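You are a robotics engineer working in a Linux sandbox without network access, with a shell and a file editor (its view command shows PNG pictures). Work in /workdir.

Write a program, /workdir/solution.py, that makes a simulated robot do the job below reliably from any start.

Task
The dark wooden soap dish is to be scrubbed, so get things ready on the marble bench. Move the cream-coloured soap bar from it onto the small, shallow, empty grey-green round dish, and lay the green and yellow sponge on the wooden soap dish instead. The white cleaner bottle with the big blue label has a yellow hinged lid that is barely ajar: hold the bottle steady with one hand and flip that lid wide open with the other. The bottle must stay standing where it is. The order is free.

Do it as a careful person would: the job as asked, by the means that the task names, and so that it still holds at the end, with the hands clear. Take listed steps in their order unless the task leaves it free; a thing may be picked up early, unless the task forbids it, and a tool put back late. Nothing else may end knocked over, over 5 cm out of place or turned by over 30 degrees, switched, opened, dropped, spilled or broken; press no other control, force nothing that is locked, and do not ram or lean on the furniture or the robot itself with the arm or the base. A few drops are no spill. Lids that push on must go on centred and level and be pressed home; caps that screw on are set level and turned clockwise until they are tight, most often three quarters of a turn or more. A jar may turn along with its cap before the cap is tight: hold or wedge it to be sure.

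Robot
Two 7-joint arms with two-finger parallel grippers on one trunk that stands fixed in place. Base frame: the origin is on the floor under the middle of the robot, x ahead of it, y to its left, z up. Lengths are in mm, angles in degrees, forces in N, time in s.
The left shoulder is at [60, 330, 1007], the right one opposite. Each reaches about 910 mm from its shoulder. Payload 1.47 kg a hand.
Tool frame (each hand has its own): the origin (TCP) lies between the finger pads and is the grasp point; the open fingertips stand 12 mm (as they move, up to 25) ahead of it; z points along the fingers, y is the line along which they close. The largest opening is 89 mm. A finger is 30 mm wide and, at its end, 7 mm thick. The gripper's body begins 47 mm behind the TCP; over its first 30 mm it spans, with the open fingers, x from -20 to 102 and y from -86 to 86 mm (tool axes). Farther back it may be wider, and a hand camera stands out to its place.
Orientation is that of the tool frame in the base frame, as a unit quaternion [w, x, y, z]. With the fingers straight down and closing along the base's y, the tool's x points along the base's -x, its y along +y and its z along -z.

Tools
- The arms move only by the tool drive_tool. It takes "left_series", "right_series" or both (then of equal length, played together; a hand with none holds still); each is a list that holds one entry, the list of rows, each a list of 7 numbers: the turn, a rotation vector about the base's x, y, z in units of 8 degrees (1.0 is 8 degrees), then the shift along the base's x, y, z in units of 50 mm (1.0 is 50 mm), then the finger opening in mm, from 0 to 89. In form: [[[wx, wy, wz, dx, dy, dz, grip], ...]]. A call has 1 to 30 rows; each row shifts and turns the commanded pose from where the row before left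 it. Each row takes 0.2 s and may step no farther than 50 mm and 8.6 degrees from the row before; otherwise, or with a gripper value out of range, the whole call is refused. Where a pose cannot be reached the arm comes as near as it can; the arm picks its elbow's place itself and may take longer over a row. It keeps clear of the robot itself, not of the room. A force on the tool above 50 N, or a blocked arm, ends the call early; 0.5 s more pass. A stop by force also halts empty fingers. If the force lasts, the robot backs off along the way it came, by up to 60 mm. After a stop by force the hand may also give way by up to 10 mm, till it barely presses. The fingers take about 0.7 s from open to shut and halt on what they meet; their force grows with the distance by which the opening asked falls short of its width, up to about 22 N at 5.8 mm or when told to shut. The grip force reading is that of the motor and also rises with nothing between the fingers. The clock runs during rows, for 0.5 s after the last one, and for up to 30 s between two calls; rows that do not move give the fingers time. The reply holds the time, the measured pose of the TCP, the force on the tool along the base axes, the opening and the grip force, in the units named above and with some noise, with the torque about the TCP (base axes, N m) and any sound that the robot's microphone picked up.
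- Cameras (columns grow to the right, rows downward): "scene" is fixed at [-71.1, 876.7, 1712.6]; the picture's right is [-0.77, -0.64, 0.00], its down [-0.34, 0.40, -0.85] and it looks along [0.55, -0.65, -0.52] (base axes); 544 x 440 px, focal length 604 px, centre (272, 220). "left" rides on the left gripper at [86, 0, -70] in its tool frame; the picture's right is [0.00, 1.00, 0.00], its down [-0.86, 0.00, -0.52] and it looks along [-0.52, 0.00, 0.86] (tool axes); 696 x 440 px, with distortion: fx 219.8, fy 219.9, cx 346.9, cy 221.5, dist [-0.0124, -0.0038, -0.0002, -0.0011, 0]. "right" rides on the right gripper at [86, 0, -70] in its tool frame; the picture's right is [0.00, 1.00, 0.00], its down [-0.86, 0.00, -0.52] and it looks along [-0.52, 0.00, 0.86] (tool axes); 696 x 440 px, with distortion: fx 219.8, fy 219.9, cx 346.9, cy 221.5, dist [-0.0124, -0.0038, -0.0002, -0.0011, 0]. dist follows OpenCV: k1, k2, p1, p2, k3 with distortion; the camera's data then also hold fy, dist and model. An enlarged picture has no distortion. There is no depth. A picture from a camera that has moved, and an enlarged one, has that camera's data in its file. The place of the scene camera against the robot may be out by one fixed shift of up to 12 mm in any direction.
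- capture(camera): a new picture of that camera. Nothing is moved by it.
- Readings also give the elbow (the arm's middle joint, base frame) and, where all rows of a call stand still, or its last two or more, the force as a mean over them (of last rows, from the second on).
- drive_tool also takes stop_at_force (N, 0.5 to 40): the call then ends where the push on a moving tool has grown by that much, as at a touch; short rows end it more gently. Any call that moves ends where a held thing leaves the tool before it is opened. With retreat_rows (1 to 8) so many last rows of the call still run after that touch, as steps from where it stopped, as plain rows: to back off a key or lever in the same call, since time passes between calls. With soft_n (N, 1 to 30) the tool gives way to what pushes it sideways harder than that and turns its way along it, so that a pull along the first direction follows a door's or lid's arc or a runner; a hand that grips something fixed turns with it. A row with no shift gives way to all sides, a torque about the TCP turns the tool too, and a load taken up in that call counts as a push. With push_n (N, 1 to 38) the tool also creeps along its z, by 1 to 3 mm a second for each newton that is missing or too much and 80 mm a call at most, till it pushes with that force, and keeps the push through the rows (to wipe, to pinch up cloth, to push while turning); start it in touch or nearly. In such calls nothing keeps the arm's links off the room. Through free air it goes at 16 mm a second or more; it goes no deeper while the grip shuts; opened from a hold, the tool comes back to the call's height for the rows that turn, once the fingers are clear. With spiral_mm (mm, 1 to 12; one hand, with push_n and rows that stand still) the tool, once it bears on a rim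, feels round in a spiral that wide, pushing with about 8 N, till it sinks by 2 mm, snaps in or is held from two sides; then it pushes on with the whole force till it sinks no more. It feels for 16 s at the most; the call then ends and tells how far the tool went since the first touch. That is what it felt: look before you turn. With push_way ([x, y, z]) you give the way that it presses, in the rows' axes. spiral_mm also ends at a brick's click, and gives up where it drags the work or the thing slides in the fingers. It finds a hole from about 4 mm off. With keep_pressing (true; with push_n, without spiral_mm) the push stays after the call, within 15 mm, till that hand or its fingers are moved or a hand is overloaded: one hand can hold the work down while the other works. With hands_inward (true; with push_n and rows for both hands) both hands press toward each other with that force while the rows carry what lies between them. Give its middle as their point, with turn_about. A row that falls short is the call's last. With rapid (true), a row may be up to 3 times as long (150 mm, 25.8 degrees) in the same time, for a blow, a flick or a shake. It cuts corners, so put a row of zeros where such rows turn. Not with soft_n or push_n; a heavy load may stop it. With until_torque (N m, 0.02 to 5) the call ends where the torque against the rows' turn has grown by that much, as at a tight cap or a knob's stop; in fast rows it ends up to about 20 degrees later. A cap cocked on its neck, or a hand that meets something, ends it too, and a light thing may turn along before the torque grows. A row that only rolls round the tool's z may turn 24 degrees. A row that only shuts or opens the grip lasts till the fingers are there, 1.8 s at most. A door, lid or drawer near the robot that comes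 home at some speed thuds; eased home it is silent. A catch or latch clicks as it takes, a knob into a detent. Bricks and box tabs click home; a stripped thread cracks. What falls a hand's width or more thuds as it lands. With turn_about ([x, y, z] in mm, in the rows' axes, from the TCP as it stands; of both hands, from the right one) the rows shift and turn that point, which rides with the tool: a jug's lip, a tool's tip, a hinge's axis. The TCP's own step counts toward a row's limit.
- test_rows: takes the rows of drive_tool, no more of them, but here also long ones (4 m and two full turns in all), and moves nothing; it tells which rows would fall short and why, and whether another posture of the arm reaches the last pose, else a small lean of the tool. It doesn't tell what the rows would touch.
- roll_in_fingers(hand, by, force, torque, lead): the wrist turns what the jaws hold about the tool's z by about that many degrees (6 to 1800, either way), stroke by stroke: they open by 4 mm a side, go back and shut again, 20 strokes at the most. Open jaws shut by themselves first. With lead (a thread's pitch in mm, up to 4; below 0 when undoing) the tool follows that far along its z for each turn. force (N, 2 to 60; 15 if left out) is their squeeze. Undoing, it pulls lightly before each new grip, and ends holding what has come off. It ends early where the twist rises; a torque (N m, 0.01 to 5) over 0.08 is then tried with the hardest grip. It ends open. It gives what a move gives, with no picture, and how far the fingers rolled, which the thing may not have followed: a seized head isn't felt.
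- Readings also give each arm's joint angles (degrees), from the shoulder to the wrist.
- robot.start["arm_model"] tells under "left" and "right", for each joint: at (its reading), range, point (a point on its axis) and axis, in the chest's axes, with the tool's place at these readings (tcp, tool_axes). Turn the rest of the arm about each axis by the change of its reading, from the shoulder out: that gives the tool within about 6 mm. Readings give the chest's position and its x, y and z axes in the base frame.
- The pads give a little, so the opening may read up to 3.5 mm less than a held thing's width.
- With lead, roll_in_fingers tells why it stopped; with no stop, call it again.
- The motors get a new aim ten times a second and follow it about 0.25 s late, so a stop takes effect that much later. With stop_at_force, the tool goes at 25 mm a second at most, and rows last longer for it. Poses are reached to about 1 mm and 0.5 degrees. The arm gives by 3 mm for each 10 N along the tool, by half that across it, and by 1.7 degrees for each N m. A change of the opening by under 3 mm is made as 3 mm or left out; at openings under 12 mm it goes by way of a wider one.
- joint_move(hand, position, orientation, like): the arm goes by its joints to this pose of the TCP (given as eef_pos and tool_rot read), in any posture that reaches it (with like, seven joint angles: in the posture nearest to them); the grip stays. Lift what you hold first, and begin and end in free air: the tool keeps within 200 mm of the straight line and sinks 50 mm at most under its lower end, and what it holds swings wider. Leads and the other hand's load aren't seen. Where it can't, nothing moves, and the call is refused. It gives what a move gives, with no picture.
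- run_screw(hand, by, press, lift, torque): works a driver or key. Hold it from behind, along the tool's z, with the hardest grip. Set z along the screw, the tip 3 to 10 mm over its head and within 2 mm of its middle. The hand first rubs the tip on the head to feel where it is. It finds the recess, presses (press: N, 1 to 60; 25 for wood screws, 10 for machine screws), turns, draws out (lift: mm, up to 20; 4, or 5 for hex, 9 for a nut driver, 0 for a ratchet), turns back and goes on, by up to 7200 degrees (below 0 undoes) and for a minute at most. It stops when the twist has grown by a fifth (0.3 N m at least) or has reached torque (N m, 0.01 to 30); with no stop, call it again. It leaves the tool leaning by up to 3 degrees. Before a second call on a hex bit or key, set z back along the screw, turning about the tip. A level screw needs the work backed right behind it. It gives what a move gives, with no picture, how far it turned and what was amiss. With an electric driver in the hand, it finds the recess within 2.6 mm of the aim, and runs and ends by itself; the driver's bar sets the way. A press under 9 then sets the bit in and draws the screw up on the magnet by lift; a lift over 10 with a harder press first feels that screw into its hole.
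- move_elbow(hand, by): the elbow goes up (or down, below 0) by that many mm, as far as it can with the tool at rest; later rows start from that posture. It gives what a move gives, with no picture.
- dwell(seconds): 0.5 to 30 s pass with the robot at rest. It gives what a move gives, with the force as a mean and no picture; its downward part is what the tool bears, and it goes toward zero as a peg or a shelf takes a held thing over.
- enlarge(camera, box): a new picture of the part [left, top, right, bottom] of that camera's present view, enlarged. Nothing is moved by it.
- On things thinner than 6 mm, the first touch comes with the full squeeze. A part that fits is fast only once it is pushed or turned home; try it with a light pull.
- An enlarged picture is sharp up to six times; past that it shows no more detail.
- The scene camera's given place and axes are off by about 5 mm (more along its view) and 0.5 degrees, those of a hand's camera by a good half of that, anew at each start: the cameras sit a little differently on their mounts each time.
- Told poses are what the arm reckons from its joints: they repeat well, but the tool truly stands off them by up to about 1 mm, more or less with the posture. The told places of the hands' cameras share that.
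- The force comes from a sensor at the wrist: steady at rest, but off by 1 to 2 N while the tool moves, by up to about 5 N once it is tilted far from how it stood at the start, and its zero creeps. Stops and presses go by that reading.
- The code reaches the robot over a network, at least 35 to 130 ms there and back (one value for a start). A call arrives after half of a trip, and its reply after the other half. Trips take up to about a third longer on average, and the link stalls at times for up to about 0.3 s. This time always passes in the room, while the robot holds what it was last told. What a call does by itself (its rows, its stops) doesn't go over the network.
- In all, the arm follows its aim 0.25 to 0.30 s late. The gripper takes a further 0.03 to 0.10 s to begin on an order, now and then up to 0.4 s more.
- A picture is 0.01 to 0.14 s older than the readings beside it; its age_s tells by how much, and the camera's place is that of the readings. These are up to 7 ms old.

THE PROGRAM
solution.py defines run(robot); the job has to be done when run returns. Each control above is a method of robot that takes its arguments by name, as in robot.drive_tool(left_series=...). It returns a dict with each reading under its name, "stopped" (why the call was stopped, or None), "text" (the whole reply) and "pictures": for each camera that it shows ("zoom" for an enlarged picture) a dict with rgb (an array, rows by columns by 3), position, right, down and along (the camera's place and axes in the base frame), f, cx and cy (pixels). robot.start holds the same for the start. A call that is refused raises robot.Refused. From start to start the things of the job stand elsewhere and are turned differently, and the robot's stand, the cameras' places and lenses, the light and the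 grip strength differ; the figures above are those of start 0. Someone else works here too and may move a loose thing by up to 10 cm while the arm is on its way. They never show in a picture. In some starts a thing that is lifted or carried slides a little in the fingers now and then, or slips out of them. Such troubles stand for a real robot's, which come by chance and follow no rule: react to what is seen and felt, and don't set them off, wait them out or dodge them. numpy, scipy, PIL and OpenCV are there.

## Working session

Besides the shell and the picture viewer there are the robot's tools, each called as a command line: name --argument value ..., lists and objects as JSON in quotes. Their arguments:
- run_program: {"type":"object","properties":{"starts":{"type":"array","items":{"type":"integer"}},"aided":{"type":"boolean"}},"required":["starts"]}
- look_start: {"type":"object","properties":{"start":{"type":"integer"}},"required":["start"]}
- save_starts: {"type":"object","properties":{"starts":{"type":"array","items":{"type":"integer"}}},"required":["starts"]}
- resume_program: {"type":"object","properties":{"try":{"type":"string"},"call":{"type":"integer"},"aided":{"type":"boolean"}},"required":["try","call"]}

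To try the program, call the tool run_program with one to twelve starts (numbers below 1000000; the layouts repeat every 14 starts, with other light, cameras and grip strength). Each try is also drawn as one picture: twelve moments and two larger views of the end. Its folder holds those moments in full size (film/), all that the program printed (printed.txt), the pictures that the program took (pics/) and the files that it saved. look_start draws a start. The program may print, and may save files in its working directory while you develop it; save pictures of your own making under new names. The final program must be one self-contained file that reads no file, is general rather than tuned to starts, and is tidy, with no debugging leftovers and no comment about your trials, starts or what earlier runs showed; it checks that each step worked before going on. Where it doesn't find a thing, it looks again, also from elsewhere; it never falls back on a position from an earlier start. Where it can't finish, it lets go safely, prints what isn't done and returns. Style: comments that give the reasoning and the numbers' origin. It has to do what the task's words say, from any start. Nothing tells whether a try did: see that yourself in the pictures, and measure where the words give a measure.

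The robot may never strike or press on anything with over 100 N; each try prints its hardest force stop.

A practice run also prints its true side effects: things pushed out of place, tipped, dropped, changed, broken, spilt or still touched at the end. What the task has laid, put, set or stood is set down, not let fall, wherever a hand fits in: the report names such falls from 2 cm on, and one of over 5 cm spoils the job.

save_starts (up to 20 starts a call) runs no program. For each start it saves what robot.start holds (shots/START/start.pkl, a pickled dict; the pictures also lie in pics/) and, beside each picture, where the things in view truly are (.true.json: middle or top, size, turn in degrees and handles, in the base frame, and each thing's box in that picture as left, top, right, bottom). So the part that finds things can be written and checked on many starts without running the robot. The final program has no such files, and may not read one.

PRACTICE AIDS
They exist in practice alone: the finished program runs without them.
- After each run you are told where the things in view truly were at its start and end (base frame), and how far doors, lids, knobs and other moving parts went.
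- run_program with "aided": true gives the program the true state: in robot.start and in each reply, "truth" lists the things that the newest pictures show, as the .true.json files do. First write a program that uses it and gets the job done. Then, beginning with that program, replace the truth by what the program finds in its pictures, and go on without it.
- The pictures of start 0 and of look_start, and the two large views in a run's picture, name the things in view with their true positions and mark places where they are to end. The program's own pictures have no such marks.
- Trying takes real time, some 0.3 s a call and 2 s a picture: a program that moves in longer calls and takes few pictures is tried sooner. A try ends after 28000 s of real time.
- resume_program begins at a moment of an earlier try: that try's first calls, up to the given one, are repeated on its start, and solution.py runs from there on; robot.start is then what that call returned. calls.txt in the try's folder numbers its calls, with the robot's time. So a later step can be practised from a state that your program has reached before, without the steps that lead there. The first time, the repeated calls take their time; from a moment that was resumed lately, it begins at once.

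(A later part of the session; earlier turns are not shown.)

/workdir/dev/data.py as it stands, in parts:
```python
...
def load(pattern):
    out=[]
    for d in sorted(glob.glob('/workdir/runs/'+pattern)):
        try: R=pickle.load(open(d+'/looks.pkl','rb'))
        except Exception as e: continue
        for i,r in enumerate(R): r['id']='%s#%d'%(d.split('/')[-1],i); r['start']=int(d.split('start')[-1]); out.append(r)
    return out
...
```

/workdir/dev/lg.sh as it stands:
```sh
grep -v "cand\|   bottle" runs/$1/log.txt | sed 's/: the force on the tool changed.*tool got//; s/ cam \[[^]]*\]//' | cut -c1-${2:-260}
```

run_program --starts '[70,71,72,73,74,75,76,77,78,81,82,83]' --aided true

```text
start 70: the program ran to its end; ended at 175 s after 99 calls; force stops 0; side effects: none; picture: runs/024_start70/film.png
truly, at the start (base frame, mm): soap bar middle [630.0, -200.0, 862.0], turned 0.0 degrees; trinket dish middle [760.0, -220.0, 850.0], turned 0.0 degrees; sponge middle [652.0, 312.0, 856.0]; soap dish middle [630.0, -200.0, 845.0], turned 0.0 degrees; cream cleaner middle [665.0, 6.0, 943.0], turned -136.0 degrees; cream cleaner flip lid middle [667.0, 4.0, 1057.0], turned to 20.0 degrees (shut 0.0, open 150.0)
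truly, at the end (base frame, mm): soap bar middle [755.0, -253.0, 877.0], turned -32.0 degrees; trinket dish middle [760.0, -220.0, 850.0], turned 0.0 degrees; sponge middle [631.0, -201.0, 861.0]; soap dish middle [630.0, -200.0, 845.0], turned 0.0 degrees; cream cleaner middle [665.0, 6.0, 943.0], turned -136.0 degrees; cream cleaner flip lid middle [667.0, 4.0, 1057.0], turned to 20.0 degrees (shut 0.0, open 150.0)
truly, parts that move: cream cleaner flip lid turns from 0 (shut) to 150 (open) degrees: 20 at the start, 20 to 20 on the way, 20 at the end; dial turns from 0 (shut) to 355 (open) degrees: 0 at the start, 0 to 0 on the way, 0 at the end; brush button slides from 0 (shut) to 2 (open) mm: -0 at the start, -0 to -0 on the way, -0 at the end; top middle drawer slides from 0 (shut) to 380 (open) mm: 0 at the start, 0 to 0 on the way, 0 at the end; top right drawer slides from 0 (shut) to 380 (open) mm: 0 at the start, 0 to 0 on the way, 0 at the end; lighter trigger slides from 0 (shut) to 5 (open) mm: -0 at the start, -0 to -0 on the way, -0 at the end; top left drawer slides from 0 (shut) to 380 (open) mm: 0 at the start, 0 to 0 on the way, 0 at the end
Done: the soap and the sponge are in place and the lid is wide open.

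start 71: the program ran to its end; ended at 228 s after 132 calls; force stops 0; side effects: none; picture: runs/024_start71/film.png
truly, at the start (base frame, mm): soap bar middle [680.0, -200.0, 862.0], turned 0.0 degrees; trinket dish middle [817.0, -279.0, 850.0], turned -10.0 degrees; sponge middle [671.0, 310.0, 856.0]; soap dish middle [680.0, -200.0, 845.0], turned 0.0 degrees; cream cleaner middle [702.0, 47.0, 943.0], turned -85.0 degrees; cream cleaner flip lid middle [704.0, 47.0, 1057.0], turned to 20.0 degrees (shut 0.0, open 150.0)
truly, at the end (base frame, mm): soap bar middle [821.0, -278.0, 877.0], turned -68.0 degrees; trinket dish middle [817.0, -279.0, 850.0], turned -10.0 degrees; sponge middle [685.0, -199.0, 861.0]; soap dish middle [681.0, -200.0, 845.0], turned 0.0 degrees; cream cleaner middle [702.0, 47.0, 943.0], turned -85.0 degrees; cream cleaner flip lid middle [704.0, 47.0, 1057.0], turned to 20.0 degrees (shut 0.0, open 150.0)
truly, parts that move: cream cleaner flip lid turns from 0 (shut) to 150 (open) degrees: 20 at the start, 20 to 20 on the way, 20 at the end; dial turns from 0 (shut) to 355 (open) degrees: 0 at the start, 0 to 0 on the way, 0 at the end; brush button slides from 0 (shut) to 2 (open) mm: -0 at the start, -0 to -0 on the way, -0 at the end; top middle drawer slides from 0 (shut) to 380 (open) mm: 0 at the start, 0 to 0 on the way, 0 at the end; top right drawer slides from 0 (shut) to 380 (open) mm: 0 at the start, 0 to 0 on the way, 0 at the end; lighter trigger slides from 0 (shut) to 5 (open) mm: -0 at the start, -0 to -0 on the way, -0 at the end; top left drawer slides from 0 (shut) to 380 (open) mm: 0 at the start, 0 to 0 on the way, 0 at the end
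Looking again: the dish has been moved
Done: the soap and the sponge are in place and the lid is wide open.

start 72: the program ran to its end; ended at 179 s after 121 calls; force stops 0; side effects: sponge is still touched; picture: runs/024_start72/film.png
truly, at the start (base frame, mm): soap bar middle [630.0, -150.0, 862.0], turned 0.0 degrees; trinket dish middle [790.0, -220.0, 850.0], turned 61.0 degrees; sponge middle [564.0, 215.0, 856.0]; soap dish middle [630.0, -150.0, 845.0], turned 0.0 degrees; cream cleaner middle [759.0, 141.0, 943.0], turned -74.0 degrees; cream cleaner flip lid middle [761.0, 142.0, 1057.0], turned to 20.0 degrees (shut 0.0, open 150.0)
truly, at the end (base frame, mm): soap bar middle [790.0, -218.0, 877.0], turned -27.0 degrees; trinket dish middle [790.0, -220.0, 850.0], turned 61.0 degrees; sponge middle [506.0, -142.0, 1275.0]; soap dish middle [629.0, -150.0, 845.0], turned 0.0 degrees; cream cleaner middle [759.0, 141.0, 943.0], turned -74.0 degrees; cream cleaner flip lid middle [761.0, 142.0, 1057.0], turned to 20.0 degrees (shut 0.0, open 150.0)
truly, parts that move: cream cleaner flip lid turns from 0 (shut) to 150 (open) degrees: 20 at the start, 20 to 20 on the way, 20 at the end; dial turns from 0 (shut) to 355 (open) degrees: 0 at the start, 0 to 0 on the way, 0 at the end; brush button slides from 0 (shut) to 2 (open) mm: -0 at the start, -0 to -0 on the way, -0 at the end; top middle drawer slides from 0 (shut) to 380 (open) mm: 0 at the start, 0 to 0 on the way, 0 at the end; top right drawer slides from 0 (shut) to 380 (open) mm: 0 at the start, 0 to 0 on the way, 0 at the end; steamer switch slides from 0 (shut) to 12 (open) mm: 0 at the start, 0 to 0 on the way, 0 at the end; top left drawer slides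 from 0 (shut) to 380 (open) mm: 0 at the start, 0 to 0 on the way, 0 at the end; lighter trigger slides from 0 (shut) to 5 (open) mm: -0 at the start, -0 to -0 on the way, -0 at the end
Looking again: the dish has been moved
Not done: the sponge is not on the wooden soap dish

start 73: the program ran to its end; ended at 295 s after 154 calls; force stops 0; side effects: none; picture: runs/024_start73/film.png
truly, at the start (base frame, mm): soap bar middle [630.0, -250.0, 862.0], turned 0.0 degrees; trinket dish middle [782.0, -317.0, 850.0], turned 29.0 degrees; sponge middle [641.0, 232.0, 856.0]; soap dish middle [630.0, -250.0, 845.0], turned 0.0 degrees; cream cleaner middle [626.0, -2.0, 943.0], turned 42.0 degrees; cream cleaner flip lid middle [625.0, 0.0, 1057.0], turned to 20.0 degrees (shut 0.0, open 150.0)
truly, at the end (base frame, mm): soap bar middle [784.0, -317.0, 877.0], turned -53.0 degrees; trinket dish middle [782.0, -317.0, 850.0], turned 29.0 degrees; sponge middle [630.0, -249.0, 861.0]; soap dish middle [630.0, -250.0, 845.0], turned 0.0 degrees; cream cleaner middle [626.0, -2.0, 943.0], turned 42.0 degrees; cream cleaner flip lid middle [625.0, 0.0, 1057.0], turned to 20.0 degrees (shut 0.0, open 150.0)
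truly, parts that move: cream cleaner flip lid turns from 0 (shut) to 150 (open) degrees: 20 at the start, 20 to 20 on the way, 20 at the end; lighter trigger slides from 0 (shut) to 5 (open) mm: -0 at the start, -0 to -0 on the way, -0 at the end; brush button slides from 0 (shut) to 2 (open) mm: -0 at the start, -0 to -0 on the way, -0 at the end; dial turns from 0 (shut) to 355 (open) degrees: 0 at the start, 0 to 0 on the way, 0 at the end; top middle drawer slides from 0 (shut) to 380 (open) mm: 0 at the start, 0 to 0 on the way, 0 at the end; top right drawer slides from 0 (shut) to 380 (open) mm: 0 at the start, 0 to 0 on the way, 0 at the end; top left drawer slides from 0 (shut) to 380 (open) mm: 0 at the start, 0 to 0 on the way, 0 at the end
Looking again: the right hand ended 0 mm short (stopped in row 4 (right hand): the held thing left the tool; the commanded pose is now the measured one)
Looking again: the tray has been moved
Done: the soap and the sponge are in place and the lid is wide open.

start 74: the program ran to its end; ended at 221 s after 132 calls; force stops 0; side effects: none; picture: runs/024_start74/film.png
truly, at the start (base frame, mm): soap bar middle [630.0, -200.0, 862.0], turned 0.0 degrees; trinket dish middle [760.0, -220.0, 850.0], turned 0.0 degrees; sponge middle [799.0, 246.0, 856.0]; soap dish middle [630.0, -200.0, 845.0], turned 0.0 degrees; cream cleaner middle [568.0, 111.0, 943.0], turned -9.0 degrees; cream cleaner flip lid middle [568.0, 113.0, 1057.0], turned to 20.0 degrees (shut 0.0, open 150.0)
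truly, at the end (base frame, mm): soap bar middle [760.0, -219.0, 877.0], turned -21.0 degrees; trinket dish middle [760.0, -220.0, 850.0], turned 0.0 degrees; sponge middle [630.0, -200.0, 861.0]; soap dish middle [630.0, -200.0, 845.0], turned 0.0 degrees; cream cleaner middle [568.0, 111.0, 943.0], turned -9.0 degrees; cream cleaner flip lid middle [568.0, 113.0, 1057.0], turned to 20.0 degrees (shut 0.0, open 150.0)
truly, parts that move: cream cleaner flip lid turns from 0 (shut) to 150 (open) degrees: 20 at the start, 20 to 20 on the way, 20 at the end; dial turns from 0 (shut) to 355 (open) degrees: 0 at the start, 0 to 0 on the way, 0 at the end; brush button slides from 0 (shut) to 2 (open) mm: -0 at the start, -0 to -0 on the way, -0 at the end; top middle drawer slides from 0 (shut) to 380 (open) mm: 0 at the start, 0 to 0 on the way, 0 at the end; top right drawer slides from 0 (shut) to 380 (open) mm: 0 at the start, 0 to 0 on the way, 0 at the end; lighter trigger slides from 0 (shut) to 5 (open) mm: -0 at the start, -0 to -0 on the way, -0 at the end; top left drawer slides from 0 (shut) to 380 (open) mm: 0 at the start, 0 to 0 on the way, 0 at the end; second middle drawer slides from 0 (shut) to 380 (open) mm: 0 at the start, 0 to 0 on the way, 0 at the end
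Looking again: the dish has been moved
Done: the soap and the sponge are in place and the lid is wide open.

start 75: the program ran to its end; ended at 156 s after 110 calls; force stops 0; side effects: none; picture: runs/024_start75/film.png
truly, at the start (base frame, mm): soap bar middle [630.0, -200.0, 862.0], turned 0.0 degrees; trinket dish middle [819.0, -274.0, 850.0], turned 119.0 degrees; sponge middle [598.0, 82.0, 856.0]; soap dish middle [630.0, -200.0, 845.0], turned 0.0 degrees; cream cleaner middle [695.0, -80.0, 943.0], turned 71.0 degrees; cream cleaner flip lid middle [693.0, -79.0, 1057.0], turned to 20.0 degrees (shut 0.0, open 150.0)
truly, at the end (base frame, mm): soap bar middle [817.0, -274.0, 877.0], turned -72.0 degrees; trinket dish middle [819.0, -274.0, 850.0], turned 119.0 degrees; sponge middle [605.0, -195.0, 866.0]; soap dish middle [630.0, -200.0, 845.0], turned 0.0 degrees; cream cleaner middle [695.0, -80.0, 943.0], turned 71.0 degrees; cream cleaner flip lid middle [693.0, -79.0, 1057.0], turned to 20.0 degrees (shut 0.0, open 150.0)
truly, parts that move: cream cleaner flip lid turns from 0 (shut) to 150 (open) degrees: 20 at the start, 20 to 20 on the way, 20 at the end; lighter trigger slides from 0 (shut) to 5 (open) mm: -0 at the start, -0 to -0 on the way, -0 at the end; dial turns from 0 (shut) to 355 (open) degrees: 0 at the start, 0 to 0 on the way, 0 at the end; brush button slides from 0 (shut) to 2 (open) mm: -0 at the start, -0 to -0 on the way, -0 at the end; top middle drawer slides from 0 (shut) to 380 (open) mm: 0 at the start, 0 to 0 on the way, 0 at the end; top right drawer slides from 0 (shut) to 380 (open) mm: 0 at the start, 0 to 0 on the way, 0 at the end; steamer switch slides from 0 (shut) to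 12 (open) mm: 0 at the start, 0 to 0 on the way, 0 at the end; top left drawer slides from 0 (shut) to 380 (open) mm: 0 at the start, 0 to 0 on the way, 0 at the end
Looking again: the dish has been moved
solution.py:1403: RuntimeWarning: invalid value encountered in arcsin
  z=P[:3,2]; return 'az %.0f pitch %.0f cam %s'%(np.degrees(np.arctan2(z[1],z[0])),np.degrees(np.arcsin(-z[2])),P[:3,0].round(1))
Done: the soap and the sponge are in place and the lid is wide open.

start 76: the program ran to its end; ended at 162 s after 106 calls; force stops 0; side effects: none; picture: runs/024_start76/film.png
truly, at the start (base frame, mm): soap bar middle [630.0, 0.0, 862.0], turned 0.0 degrees; trinket dish middle [779.0, -80.0, 850.0], turned 175.0 degrees; sponge middle [600.0, 246.0, 856.0]; soap dish middle [630.0, 0.0, 845.0], turned 0.0 degrees; cream cleaner middle [680.0, 149.0, 943.0], turned -83.0 degrees; cream cleaner flip lid middle [682.0, 149.0, 1057.0], turned to 20.0 degrees (shut 0.0, open 150.0)
truly, at the end (base frame, mm): soap bar middle [745.0, -79.0, 877.0], turned -21.0 degrees; trinket dish middle [779.0, -80.0, 850.0], turned 175.0 degrees; sponge middle [632.0, -1.0, 861.0]; soap dish middle [630.0, 0.0, 845.0], turned 0.0 degrees; cream cleaner middle [680.0, 149.0, 943.0], turned -83.0 degrees; cream cleaner flip lid middle [682.0, 149.0, 1057.0], turned to 20.0 degrees (shut 0.0, open 150.0)
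truly, parts that move: cream cleaner flip lid turns from 0 (shut) to 150 (open) degrees: 20 at the start, 20 to 20 on the way, 20 at the end; dial turns from 0 (shut) to 355 (open) degrees: 0 at the start, 0 to 0 on the way, 0 at the end; brush button slides from 0 (shut) to 2 (open) mm: -0 at the start, -0 to -0 on the way, -0 at the end; top right drawer slides from 0 (shut) to 380 (open) mm: 0 at the start, 0 to 0 on the way, 0 at the end; top middle drawer slides from 0 (shut) to 380 (open) mm: 0 at the start, 0 to 0 on the way, 0 at the end; steamer switch slides from 0 (shut) to 12 (open) mm: 0 at the start, 0 to 0 on the way, 0 at the end; second middle drawer slides from 0 (shut) to 380 (open) mm: 0 at the start, 0 to 0 on the way, 0 at the end
Looking again: the tray has been moved
Done: the soap and the sponge are in place and the lid is wide open.

start 77: the program ran to its end; ended at 146 s after 100 calls; force stops 0; side effects: none; picture: runs/024_start77/film.png
truly, at the start (base frame, mm): soap bar middle [630.0, -200.0, 862.0], turned 0.0 degrees; trinket dish middle [761.0, -261.0, 850.0], turned 84.0 degrees; sponge middle [584.0, 247.0, 856.0]; soap dish middle [630.0, -200.0, 845.0], turned 0.0 degrees; cream cleaner middle [771.0, 13.0, 943.0], turned -64.0 degrees; cream cleaner flip lid middle [773.0, 14.0, 1057.0], turned to 20.0 degrees (shut 0.0, open 150.0)
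truly, at the end (base frame, mm): soap bar middle [766.0, -273.0, 877.0], turned -47.0 degrees; trinket dish middle [761.0, -261.0, 850.0], turned 84.0 degrees; sponge middle [633.0, -199.0, 861.0]; soap dish middle [630.0, -200.0, 845.0], turned 0.0 degrees; cream cleaner middle [771.0, 13.0, 943.0], turned -64.0 degrees; cream cleaner flip lid middle [773.0, 14.0, 1057.0], turned to 20.0 degrees (shut 0.0, open 150.0)
truly, parts that move: cream cleaner flip lid turns from 0 (shut) to 150 (open) degrees: 20 at the start, 20 to 20 on the way, 20 at the end; lighter trigger slides from 0 (shut) to 5 (open) mm: -0 at the start, -0 to -0 on the way, -0 at the end; dial turns from 0 (shut) to 355 (open) degrees: 0 at the start, 0 to 0 on the way, 0 at the end; brush button slides from 0 (shut) to 2 (open) mm: -0 at the start, -0 to -0 on the way, -0 at the end; top middle drawer slides from 0 (shut) to 380 (open) mm: 0 at the start, 0 to 0 on the way, 0 at the end; top right drawer slides from 0 (shut) to 380 (open) mm: 0 at the start, 0 to 0 on the way, 0 at the end; top left drawer slides from 0 (shut) to 380 (open) mm: 0 at the start, 0 to 0 on the way, 0 at the end
Looking again: the tray has been moved
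Done: the soap and the sponge are in place and the lid is wide open.

start 78: the program ran to its end; ended at 224 s after 130 calls; force stops 0; side effects: none; picture: runs/024_start78/film.png
truly, at the start (base frame, mm): soap bar middle [630.0, -200.0, 862.0], turned 0.0 degrees; trinket dish middle [786.0, -260.0, 850.0], turned 41.0 degrees; sponge middle [605.0, 267.0, 856.0]; soap dish middle [630.0, -200.0, 845.0], turned 0.0 degrees; cream cleaner middle [625.0, 16.0, 943.0], turned -58.0 degrees; cream cleaner flip lid middle [627.0, 17.0, 1057.0], turned to 20.0 degrees (shut 0.0, open 150.0)
truly, at the end (base frame, mm): soap bar middle [788.0, -260.0, 877.0], turned 48.0 degrees; trinket dish middle [786.0, -260.0, 850.0], turned 41.0 degrees; sponge middle [627.0, -200.0, 861.0]; soap dish middle [628.0, -200.0, 845.0], turned 1.0 degrees; cream cleaner middle [625.0, 16.0, 943.0], turned -58.0 degrees; cream cleaner flip lid middle [627.0, 17.0, 1057.0], turned to 20.0 degrees (shut 0.0, open 150.0)
truly, parts that move: cream cleaner flip lid turns from 0 (shut) to 150 (open) degrees: 20 at the start, 20 to 20 on the way, 20 at the end; dial turns from 0 (shut) to 355 (open) degrees: 0 at the start, 0 to 0 on the way, 0 at the end; brush button slides from 0 (shut) to 2 (open) mm: -0 at the start, -0 to -0 on the way, -0 at the end; top middle drawer slides from 0 (shut) to 380 (open) mm: 0 at the start, 0 to 0 on the way, 0 at the end; top right drawer slides from 0 (shut) to 380 (open) mm: 0 at the start, 0 to 0 on the way, 0 at the end; lighter trigger slides from 0 (shut) to 5 (open) mm: -0 at the start, -0 to -0 on the way, -0 at the end; top left drawer slides from 0 (shut) to 380 (open) mm: 0 at the start, 0 to 0 on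 the way, 0 at the end
Looking again: the dish has been moved
Done: the soap and the sponge are in place and the lid is wide open.

start 81: the program ran to its end; ended at 260 s after 148 calls; force stops 0; side effects: none; picture: runs/024_start81/film.png
truly, at the start (base frame, mm): soap bar middle [630.0, -200.0, 862.0], turned 0.0 degrees; trinket dish middle [822.0, -271.0, 850.0], turned -101.0 degrees; sponge middle [674.0, 55.0, 856.0]; soap dish middle [630.0, -200.0, 845.0], turned 0.0 degrees; cream cleaner middle [691.0, -73.0, 943.0], turned 62.0 degrees; cream cleaner flip lid middle [689.0, -72.0, 1057.0], turned to 20.0 degrees (shut 0.0, open 150.0)
truly, at the end (base frame, mm): soap bar middle [818.0, -268.0, 877.0], turned -71.0 degrees; trinket dish middle [822.0, -271.0, 850.0], turned -101.0 degrees; sponge middle [629.0, -197.0, 863.0]; soap dish middle [628.0, -200.0, 845.0], turned -1.0 degrees; cream cleaner middle [691.0, -73.0, 943.0], turned 62.0 degrees; cream cleaner flip lid middle [689.0, -72.0, 1057.0], turned to 20.0 degrees (shut 0.0, open 150.0)
truly, parts that move: cream cleaner flip lid turns from 0 (shut) to 150 (open) degrees: 20 at the start, 20 to 20 on the way, 20 at the end; dial turns from 0 (shut) to 355 (open) degrees: 0 at the start, 0 to 0 on the way, 0 at the end; brush button slides from 0 (shut) to 2 (open) mm: -0 at the start, -0 to -0 on the way, -0 at the end; top middle drawer slides from 0 (shut) to 380 (open) mm: 0 at the start, 0 to 0 on the way, 0 at the end; top right drawer slides from 0 (shut) to 380 (open) mm: 0 at the start, 0 to 0 on the way, 0 at the end; second middle drawer slides from 0 (shut) to 380 (open) mm: 0 at the start, 0 to 0 on the way, 0 at the end
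Looking again: the dish has been moved
Looking again: the right hand ended 1 mm short (stopped in row 8 (right hand): the held thing left the tool; the commanded pose is now the measured one)
Looking again: the sponge slipped out
Done: the soap and the sponge are in place and the lid is wide open.

start 82: the program ran to its end; ended at 326 s after 182 calls; force stops 0; side effects: none; picture: runs/024_start82/film.png
truly, at the start (base frame, mm): soap bar middle [680.0, -200.0, 862.0], turned 0.0 degrees; trinket dish middle [828.0, -280.0, 850.0], turned -12.0 degrees; sponge middle [732.0, 320.0, 856.0]; soap dish middle [680.0, -200.0, 845.0], turned 0.0 degrees; cream cleaner middle [676.0, 87.0, 943.0], turned -82.0 degrees; cream cleaner flip lid middle [678.0, 87.0, 1057.0], turned to 20.0 degrees (shut 0.0, open 150.0)
truly, at the end (base frame, mm): soap bar middle [829.0, -280.0, 877.0], turned -56.0 degrees; trinket dish middle [828.0, -280.0, 850.0], turned -12.0 degrees; sponge middle [684.0, -198.0, 861.0]; soap dish middle [683.0, -197.0, 845.0], turned 2.0 degrees; cream cleaner middle [676.0, 87.0, 943.0], turned -82.0 degrees; cream cleaner flip lid middle [678.0, 87.0, 1057.0], turned to 20.0 degrees (shut 0.0, open 150.0)
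truly, parts that move: cream cleaner flip lid turns from 0 (shut) to 150 (open) degrees: 20 at the start, 20 to 20 on the way, 20 at the end; dial turns from 0 (shut) to 355 (open) degrees: 0 at the start, 0 to 0 on the way, 0 at the end; brush button slides from 0 (shut) to 2 (open) mm: -0 at the start, -0 to -0 on the way, -0 at the end; top middle drawer slides from 0 (shut) to 380 (open) mm: 0 at the start, 0 to 0 on the way, 0 at the end; top right drawer slides from 0 (shut) to 380 (open) mm: 0 at the start, 0 to 0 on the way, 0 at the end; steamer switch slides from 0 (shut) to 12 (open) mm: 0 at the start, 0 to 0 on the way, 0 at the end; lighter trigger slides from 0 (shut) to 5 (open) mm: -0 at the start, -0 to -0 on the way, -0 at the end; top left drawer slides from 0 (shut) to 380 (open) mm: 0 at the start, 0 to 0 on the way, 0 at the end
Looking again: the dish has been moved
Looking again: the right hand ended 0 mm short (stopped in row 7 (right hand): the held thing left the tool; the commanded pose is now the measured one)
Looking again: the tray has been moved
Done: the soap and the sponge are in place and the lid is wide open.

start 83: the program ran to its end; ended at 244 s after 135 calls; force stops 0; side effects: none; picture: runs/024_start83/film.png
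truly, at the start (base frame, mm): soap bar middle [630.0, -200.0, 862.0], turned 0.0 degrees; trinket dish middle [789.0, -261.0, 850.0], turned 160.0 degrees; sponge middle [727.0, 89.0, 856.0]; soap dish middle [630.0, -200.0, 845.0], turned 0.0 degrees; cream cleaner middle [571.0, 54.0, 943.0], turned 169.0 degrees; cream cleaner flip lid middle [571.0, 52.0, 1057.0], turned to 20.0 degrees (shut 0.0, open 150.0)
truly, at the end (base frame, mm): soap bar middle [790.0, -261.0, 877.0], turned -41.0 degrees; trinket dish middle [789.0, -261.0, 850.0], turned 160.0 degrees; sponge middle [628.0, -199.0, 861.0]; soap dish middle [628.0, -200.0, 845.0], turned 1.0 degrees; cream cleaner middle [571.0, 54.0, 943.0], turned 169.0 degrees; cream cleaner flip lid middle [571.0, 52.0, 1057.0], turned to 20.0 degrees (shut 0.0, open 150.0)
truly, parts that move: cream cleaner flip lid turns from 0 (shut) to 150 (open) degrees: 20 at the start, 20 to 20 on the way, 20 at the end; dial turns from 0 (shut) to 355 (open) degrees: 0 at the start, 0 to 0 on the way, 0 at the end; brush button slides from 0 (shut) to 2 (open) mm: -0 at the start, -0 to -0 on the way, -0 at the end; top middle drawer slides from 0 (shut) to 380 (open) mm: 0 at the start, 0 to 0 on the way, 0 at the end; top right drawer slides from 0 (shut) to 380 (open) mm: 0 at the start, 0 to 0 on the way, 0 at the end
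Looking again: the dish has been moved
Looking again: the tray has been moved
Done: the soap and the sponge are in place and the lid is wide open.
```

```bash
cd /workdir && sh dev/lg.sh 024_start72 230
```

```text
    6 calibrate left [ 3.  -0.4  0.9] 0.78
    8 calibrate left [ 3.1 -0.4  1. ] 0.87
   14 calibrate right [-3.3  1.8 -3.2] 0.92
   22 survey 518.0 bottle(758 142 840 y196 lid22)[-1.4 1.4 0 y0 lid20] sponge(562 216 840 y38)[-1.5 1.5 0 y-0] soap(629 -148 845 y-90)[-1.0 1.5 0 y0] dish(790 -218 840 y0)[-0.5 2.5 0 y0] tray(630 -150 840 y-90)[-0.5 0.5 0 y0]
   22 FAKED dish(790 -218 840 y0) -> dish(778 -288 840 y0) 71
   22 plan soap right 0.8 soap(778 -288 860 y-124) az 90 pitch 70 y [0.0, 1.0, 0.0] 32 [[629.0, -148.0, 917.0], [679.0, -195.0, 917.0], [729.0, -241.0, 917.0], [778.0, -288.0, 917.0]]
   36   check ('right',) soap(628 -150 845 y-90)[-1.5 0.5 0 y0] 1.0 1.0 moved 1.1
   40   check ('right',) soap(629 -150 845 y-90)[-1.0 0.5 0 y0] 0.9 1.0 moved 0.5
   45 gripped 67.9 28.3
   46    carry 0 67.9 28.4 [-0.2, 0.5, -1.4]
   48    carry 1 67.9 28.1 [-0.2, 0.3, -1.6]
   50    carry 2 67.9 27.5 [0.1, 0.6, -1.6]
   50   dish dish(776 -285 840 y0)[-14.0 -65.1 0 y0] 0.42 0.5 moved 3.5
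   58 stopped right stopped in row 24 (right hand)
   58 down [1.4 0.2 0.7] [0.3, 0.3, -1.5] 67.9
   62 RETRY the dish has been moved
   75 survey 518.0 bottle(758 143 840 y196 lid21)[-1.0 1.6 0 y0 lid20] sponge(563 216 840 y38)[-1.0 1.5 0 y-0] soap(630 -148 845 y-90)[-1.0 2.0 0 y0] dish(790 -218 840 y0)[0.0 2.5 0 y0] tray(630 -150 840 y-90)[0.5 0.5 0 y0]
   75 plan soap right 0.8 soap(790 -218 860 y-117) az 90 pitch 60 y [0.0, 1.0, 0.0] 33 [[630.0, -148.0, 918.0], [683.0, -171.0, 918.0], [737.0, -194.0, 918.0], [790.0, -218.0, 918.0]]
   88   check ('right',) soap(630 -150 845 y-90)[-1.5 0.0 0 y0] 0.99 1.0 moved 2.1
   92   check ('right',) soap(630 -150 845 y-90)[-1.5 0.5 0 y0] 0.98 1.0 moved 0.5
   96 gripped 67.9 27.6
   98    carry 0 67.9 28.0 [0.1, 0.4, -1.9]
  100    carry 1 67.9 27.9 [0.1, 0.5, -1.4]
  101    carry 2 67.9 28.3 [-0.2, 0.5, -1.8]
  101   dish dish(790 -218 840 y0)[-0.5 2.0 0 y0] 0.82 0.71 moved 0.7
  103    carry 3 67.9 28.2 [-0.1, 0.2, -1.5]
  103   dish dish(789 -217 840 y0)[-1.0 3.0 0 y0] 0.68 0.54 moved 1.1
  107 stopped right stopped in row 15 (right hand)
  107 down [ 0.3 -0.3  1. ] [0.1, 0.1, -0.3] 67.9
  118 survey 518.0 bottle(758 143 840 y196 lid22)[-1.4 1.6 0 y0 lid20] sponge(562 217 840 y38)[-1.5 2.0 0 y0] soap(790 -216 860 y63)[-0.5 2.0 0 y-0] dish(790 -218 840 y0)[0.0 2.5 0 y0] tray(630 -148 840 y-90)[0.5 2.0 0 y0]
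  118 FAKED tray(630 -148 840 y-90) -> tray(681 -127 840 y-90) 56
  118 plan sponge right 2.0 sponge(681 -127 845 y90) az 38 pitch 70 y [0.0, -1.0, 0.0] 36 [[562.0, 217.0, 906.0], [602.0, 102.0, 906.0], [642.0, -13.0, 906.0], [681.0, -127.0, 906.0]]
  132   check ('right',) sponge(564 216 840 y38)[-0.5 1.0 0 y-0] 0.98 1.0 moved 1.4
  135   check ('right',) sponge(564 216 840 y38)[0.0 1.0 0 y0] 0.97 1.0 moved 0.5
  140 gripped 44.1 7.6
  142    carry 0 43.8 5.8 [0.1, 0.3, 0.0]
  145    carry 1 43.8 6.0 [0.0, -0.1, 0.4]
  147    carry 2 43.8 6.0 [0.2, 0.4, -0.1]
  147   dish tray(675 -127 840 y-87)[46.4 23.2 0 y3] 0.0 0.0 moved 6.0
  149    carry 3 43.8 5.7 [-0.4, 0.7, 0.1]
  149   dish tray(686 -124 840 y-86)[57.4 25.7 0 y4] 0.61 0.79 moved 5.8
  153 stopped right stopped in row 11 (right hand)
  153 down [0.6 0.9 9.1] [0.0, 0.4, 2.6] 44.1
  165 survey 518.0 bottle(758 142 840 y196 lid23)[-1.4 1.4 0 y0 lid20] soap(790 -216 860 y64)[-0.5 2.0 0 y0] dish(790 -218 840 y0)[0.0 2.5 0 y0] tray(630 -148 840 y-89)[1.0 1.5 0 y1]
  172 survey 518.0 bottle(758 142 840 y196 lid23)[-1.4 1.4 0 y0 lid20] soap(790 -216 860 y64)[-0.5 2.0 0 y0] dish(790 -218 840 y0)[0.0 2.5 0 y0] tray(630 -148 840 y-89)[1.0 1.5 0 y1]
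  178 survey 518.0 bottle(758 142 840 y196 lid23)[-1.4 1.4 0 y0 lid20] soap(790 -216 860 y64)[-0.5 2.0 0 y0] dish(790 -218 840 y0)[0.0 2.5 0 y0] tray(630 -148 840 y-89)[1.0 1.5 0 y1]
```

View /workdir/runs/024_start72/film.png

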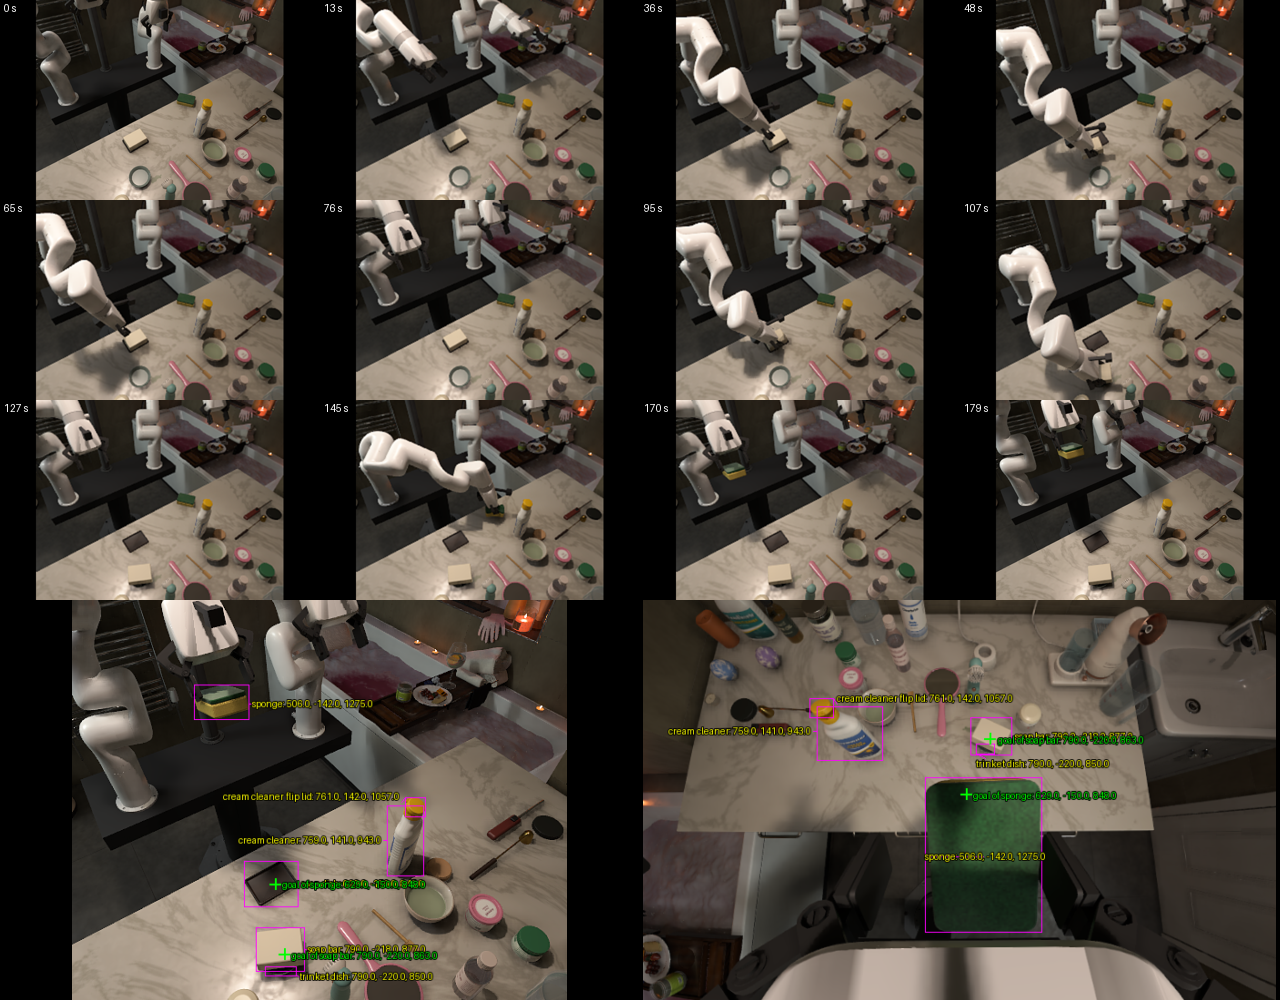

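```bash
cd /workdir && ls runs/024_start72 runs/024_start72/film; sed -n '85,112p' runs/024_start72/calls.txt | cut -c1-330; python - <<'EOF'
import pickle,numpy as np
R=pickle.load(open('/workdir/runs/024_start72/looks.pkl','rb'))
for r in R[-14:]:
    S=r['S']; print(r['hand'],r['fn'][1:4],S['t'],S['right_gripper_width'],S['right_grasp_force'],S['right_force'],S['right_eef_pos'],r['T'].get('sponge',{}).get('centre'))
EOF
```

```text
runs/024_start72:
calls.txt
film
film.png
log.txt
looks.pkl
pics
printed.txt
solution.py

runs/024_start72/film:
00_0s.png
01_13s.png
02_36s.png
03_48s.png
04_65s.png
05_76s.png
06_95s.png
07_107s.png
08_127s.png
09_145s.png
10_170s.png
11_179s.png
85 131.8 s enlarge
86 135.4 s drive_tool
87 135.7 s enlarge
88 138.5 s drive_tool
89 140.5 s drive_tool
90 142.2 s drive_tool
91 144.6 s drive_tool
92 146.8 s drive_tool
93 146.9 s enlarge
94 147.1 s enlarge
95 149.4 s drive_tool
96 149.6 s enlarge
97 149.7 s enlarge
98 152.6 s drive_tool
99 154.1 s drive_tool
100 156.2 s drive_tool
101 157.6 s joint_move
102 159.0 s joint_move
103 160.8 s joint_move
104 163.2 s joint_move
105 164.6 s joint_move
106 164.8 s capture
107 165.0 s capture
108 165.2 s enlarge
109 165.4 s enlarge
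110 169.7 s joint_move
111 171.5 s joint_move
112 171.6 s capture
left ['measure', 'check_dish', 'carry'] 149.4 43.8 5.7 [-0.4, 0.7, 0.1] [681.0, -127.2, 905.9] [681.0, -126.0, 879.0]
right ['measure', 'check_dish', 'carry'] 149.4 43.8 5.7 [-0.4, 0.7, 0.1] [681.0, -127.2, 905.9] [681.0, -126.0, 879.0]
left ['survey', 'survey', 'run'] 164.6 88.5 0.0 [0.9, -0.8, -0.6] [470.0, -199.8, 1219.8] [475.0, -212.0, 1195.0]
right ['survey', 'survey', 'run'] 164.6 88.5 0.0 [0.9, -0.8, -0.6] [470.0, -199.8, 1219.8] [476.0, -212.0, 1195.0]
left ['survey', 'survey', 'run'] 164.6 88.5 0.0 [0.9, -0.8, -0.6] [470.0, -199.8, 1219.8] [476.0, -212.0, 1195.0]
right ['survey', 'survey', 'run'] 164.6 88.5 0.0 [0.9, -0.8, -0.6] [470.0, -199.8, 1219.8] [476.0, -212.0, 1195.0]
left ['survey', 'survey', 'run'] 171.5 88.5 0.1 [0.1, -0.3, -0.2] [540.1, -339.8, 1259.5] [544.0, -352.0, 1234.0]
right ['survey', 'survey', 'run'] 171.5 88.5 0.1 [0.1, -0.3, -0.2] [540.1, -339.8, 1259.5] [544.0, -352.0, 1234.0]
left ['survey', 'survey', 'run'] 171.5 88.5 0.1 [0.1, -0.3, -0.2] [540.1, -339.8, 1259.5] [544.0, -352.0, 1234.0]
right ['survey', 'survey', 'run'] 171.5 88.5 0.1 [0.1, -0.3, -0.2] [540.1, -339.8, 1259.5] [544.0, -352.0, 1234.0]
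left ['survey', 'survey', 'run'] 178.3 88.5 0.0 [0.0, -0.9, 0.0] [500.4, -129.3, 1299.9] [506.0, -142.0, 1275.0]
right ['survey', 'survey', 'run'] 178.3 88.5 0.0 [0.0, -0.9, 0.0] [500.4, -129.3, 1299.9] [506.0, -142.0, 1275.0]
left ['survey', 'survey', 'run'] 178.3 88.5 0.0 [0.0, -0.9, 0.0] [500.4, -129.3, 1299.9] [506.0, -141.0, 1275.0]
right ['survey', 'survey', 'run'] 178.3 88.5 0.0 [0.0, -0.9, 0.0] [500.4, -129.3, 1299.9] [506.0, -141.0, 1275.0]
```

```bash
cd /workdir && ls runs/024_start72/pics | tail -30 | tr '\n' ' '; python - <<'EOF'
import pickle,numpy as np,cv2
R=pickle.load(open('/workdir/runs/024_start72/looks.pkl','rb'))
ims=[]
for i in (-16,-15,-14,-13,-12,-11,-4,-3):
    im=R[i]['pic']['rgb']; h,w=im.shape[:2]; s=min(500/w,330/h)
    im=cv2.resize(im,None,fx=s,fy=s); c=np.zeros((330,500,3),np.uint8); c[:im.shape[0],:im.shape[1]]=im; ims.append(c)
f=cv2.imread('/workdir/runs/024_start72/film/10_170s.png')[...,::-1]; print(f.shape)
c=cv2.resize(f[60:230,0:260],(500,330),interpolation=cv2.INTER_CUBIC); ims.append(c)
cv2.imwrite('/tmp/m.png',np.vstack([np.hstack(ims[k:k+3]) for k in (0,3,6)])[...,::-1])
EOF
```

```text
114_zoom.json 114_zoom.png 116_zoom.json 116_zoom.png 117_zoom.json 117_zoom.png 128_left.json 128_left.png 129_right.json 129_right.png 130_zoom.json 130_zoom.png 131_zoom.json 131_zoom.png 135_left.json 135_left.png 136_right.json 136_right.png 137_zoom.json 137_zoom.png 138_zoom.json 138_zoom.png 141_left.json 141_left.png 142_right.json 142_right.png 144_zoom.json 144_zoom.png 145_zoom.json 145_zoom.png (400, 640, 3)
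```

View /tmp/m.png

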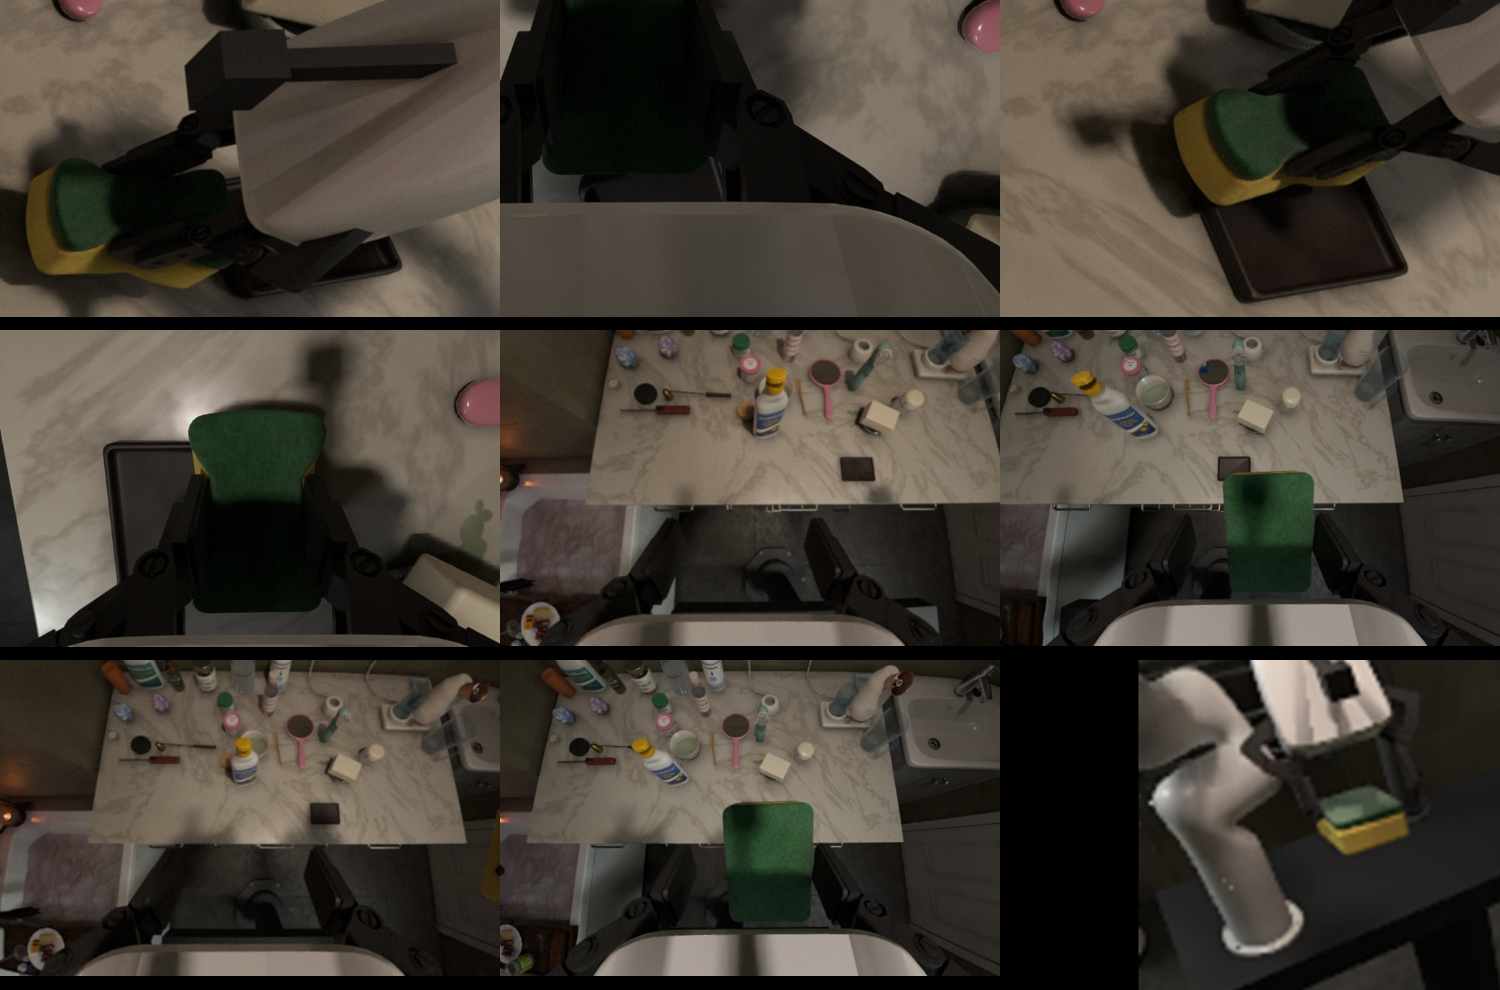

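```bash
cd /workdir && for s in 73 81 82; do echo == $s; sh dev/lg.sh 024_start$s 200 | grep -v "survey\|calibrate\|check" | cut -c1-170 | grep -B7 -A1 "RETRY the right\|slipped"; done
```

```text
== 73
   23 FAKED dish(782 -319 840 y0) -> dish(725 -378 840 y0) 82
   23 plan soap right 0.6 soap(725 -378 860 y50) az 90 pitch 80 y [0.0, -1.0, 0.0] 30 [[630.0, -250.0, 915.0], [661.0, -293.0, 915.0], [693.0, -335.0, 915.0], [725.0, -37
   44 gripped 68.0 28.0
   46    carry 0 68.0 28.0 [-0.2, 0.1, -1.9]
   48 stopped right stopped in row 4 (right hand): the held thing left the tool; the commanded pose is now the measured one
   48 RETRY the right hand ended 0 mm short (stopped in row 4 (right hand): the held thing left the tool; the commanded pose is now the measured one)
   61 plan soap right 1.7 soap(782 -319 860 y37) az 71 pitch 70 y [0.0, -1.0, 0.0] 32 [[686.0, -302.0, 917.0], [704.0, -291.0, 917.0], [765.0, -295.0, 917.0], [782.0, -31
== 81
   96 stopped right stopped in row 15 (right hand)
   96 down [0.1 0.4 0.2] [0.4, -0.1, -0.4] 68.0
  105 FAKED tray(626 -199 840 y89) -> tray(686 -223 840 y89) 64
  105 plan sponge right 6.3 sponge(686 -223 845 y89) az -15 pitch 65 y [0.0, -0.97, 0.26] 41 [[670.0, 61.0, 911.0], [581.0, -12.0, 911.0], [560.0, -142.0, 911.0], [680.0,
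  142 gripped 42.8 3.8
  144    carry 0 42.5 3.0 [-0.1, 0.2, 0.5]
  146 stopped right stopped in row 8 (right hand): the held thing left the tool; the commanded pose is now the measured one
  146 RETRY the right hand ended 1 mm short (stopped in row 8 (right hand): the held thing left the tool; the commanded pose is now the measured one)
  157 plan sponge right 7.2 sponge(626 -199 845 y89) az 26 pitch 57 y [0.0, -0.97, 0.26] 41 [[618.0, 2.0, 911.0], [563.0, -98.0, 911.0], [550.0, -142.0, 911.0], [620.0, -
  188 gripped 40.8 4.9
  189    carry 0 40.0 2.5 [-0.2, 0.1, 0.2]
  189 RETRY the sponge slipped out
  204 plan sponge right 6.2 sponge(626 -199 845 y89) az 26 pitch 57 y [0.0, -0.97, 0.26] 41 [[612.0, 3.0, 911.0], [562.0, -99.0, 911.0], [565.0, -188.0, 911.0], [620.0, -
== 82
   47   dish dish(812 -280 840 y0)[-16.1 0.4 0 y0] 0.43 0.46 moved 5.2
   56 stopped right stopped in row 23 (right hand)
   56 down [0.4 0.8 0.9] [-0.2, 0.3, -0.4] 68.0
   59 RETRY the dish has been moved
   72 plan soap right 1.0 soap(828 -278 860 y-150) az 89 pitch 50 y [0.0, 1.0, 0.0] 33 [[680.0, -198.0, 918.0], [737.0, -260.0, 918.0], [797.0, -269.0, 918.0], [828.0, -2
   94 gripped 68.0 27.9
   96 stopped right stopped in row 7 (right hand): the held thing left the tool; the commanded pose is now the measured one
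   96 RETRY the right hand ended 0 mm short (stopped in row 7 (right hand): the held thing left the tool; the commanded pose is now the measured one)
  110   !! moved soap dish [680.0, -200.0, 845.0] [683.0, -197.0, 845.0]
```

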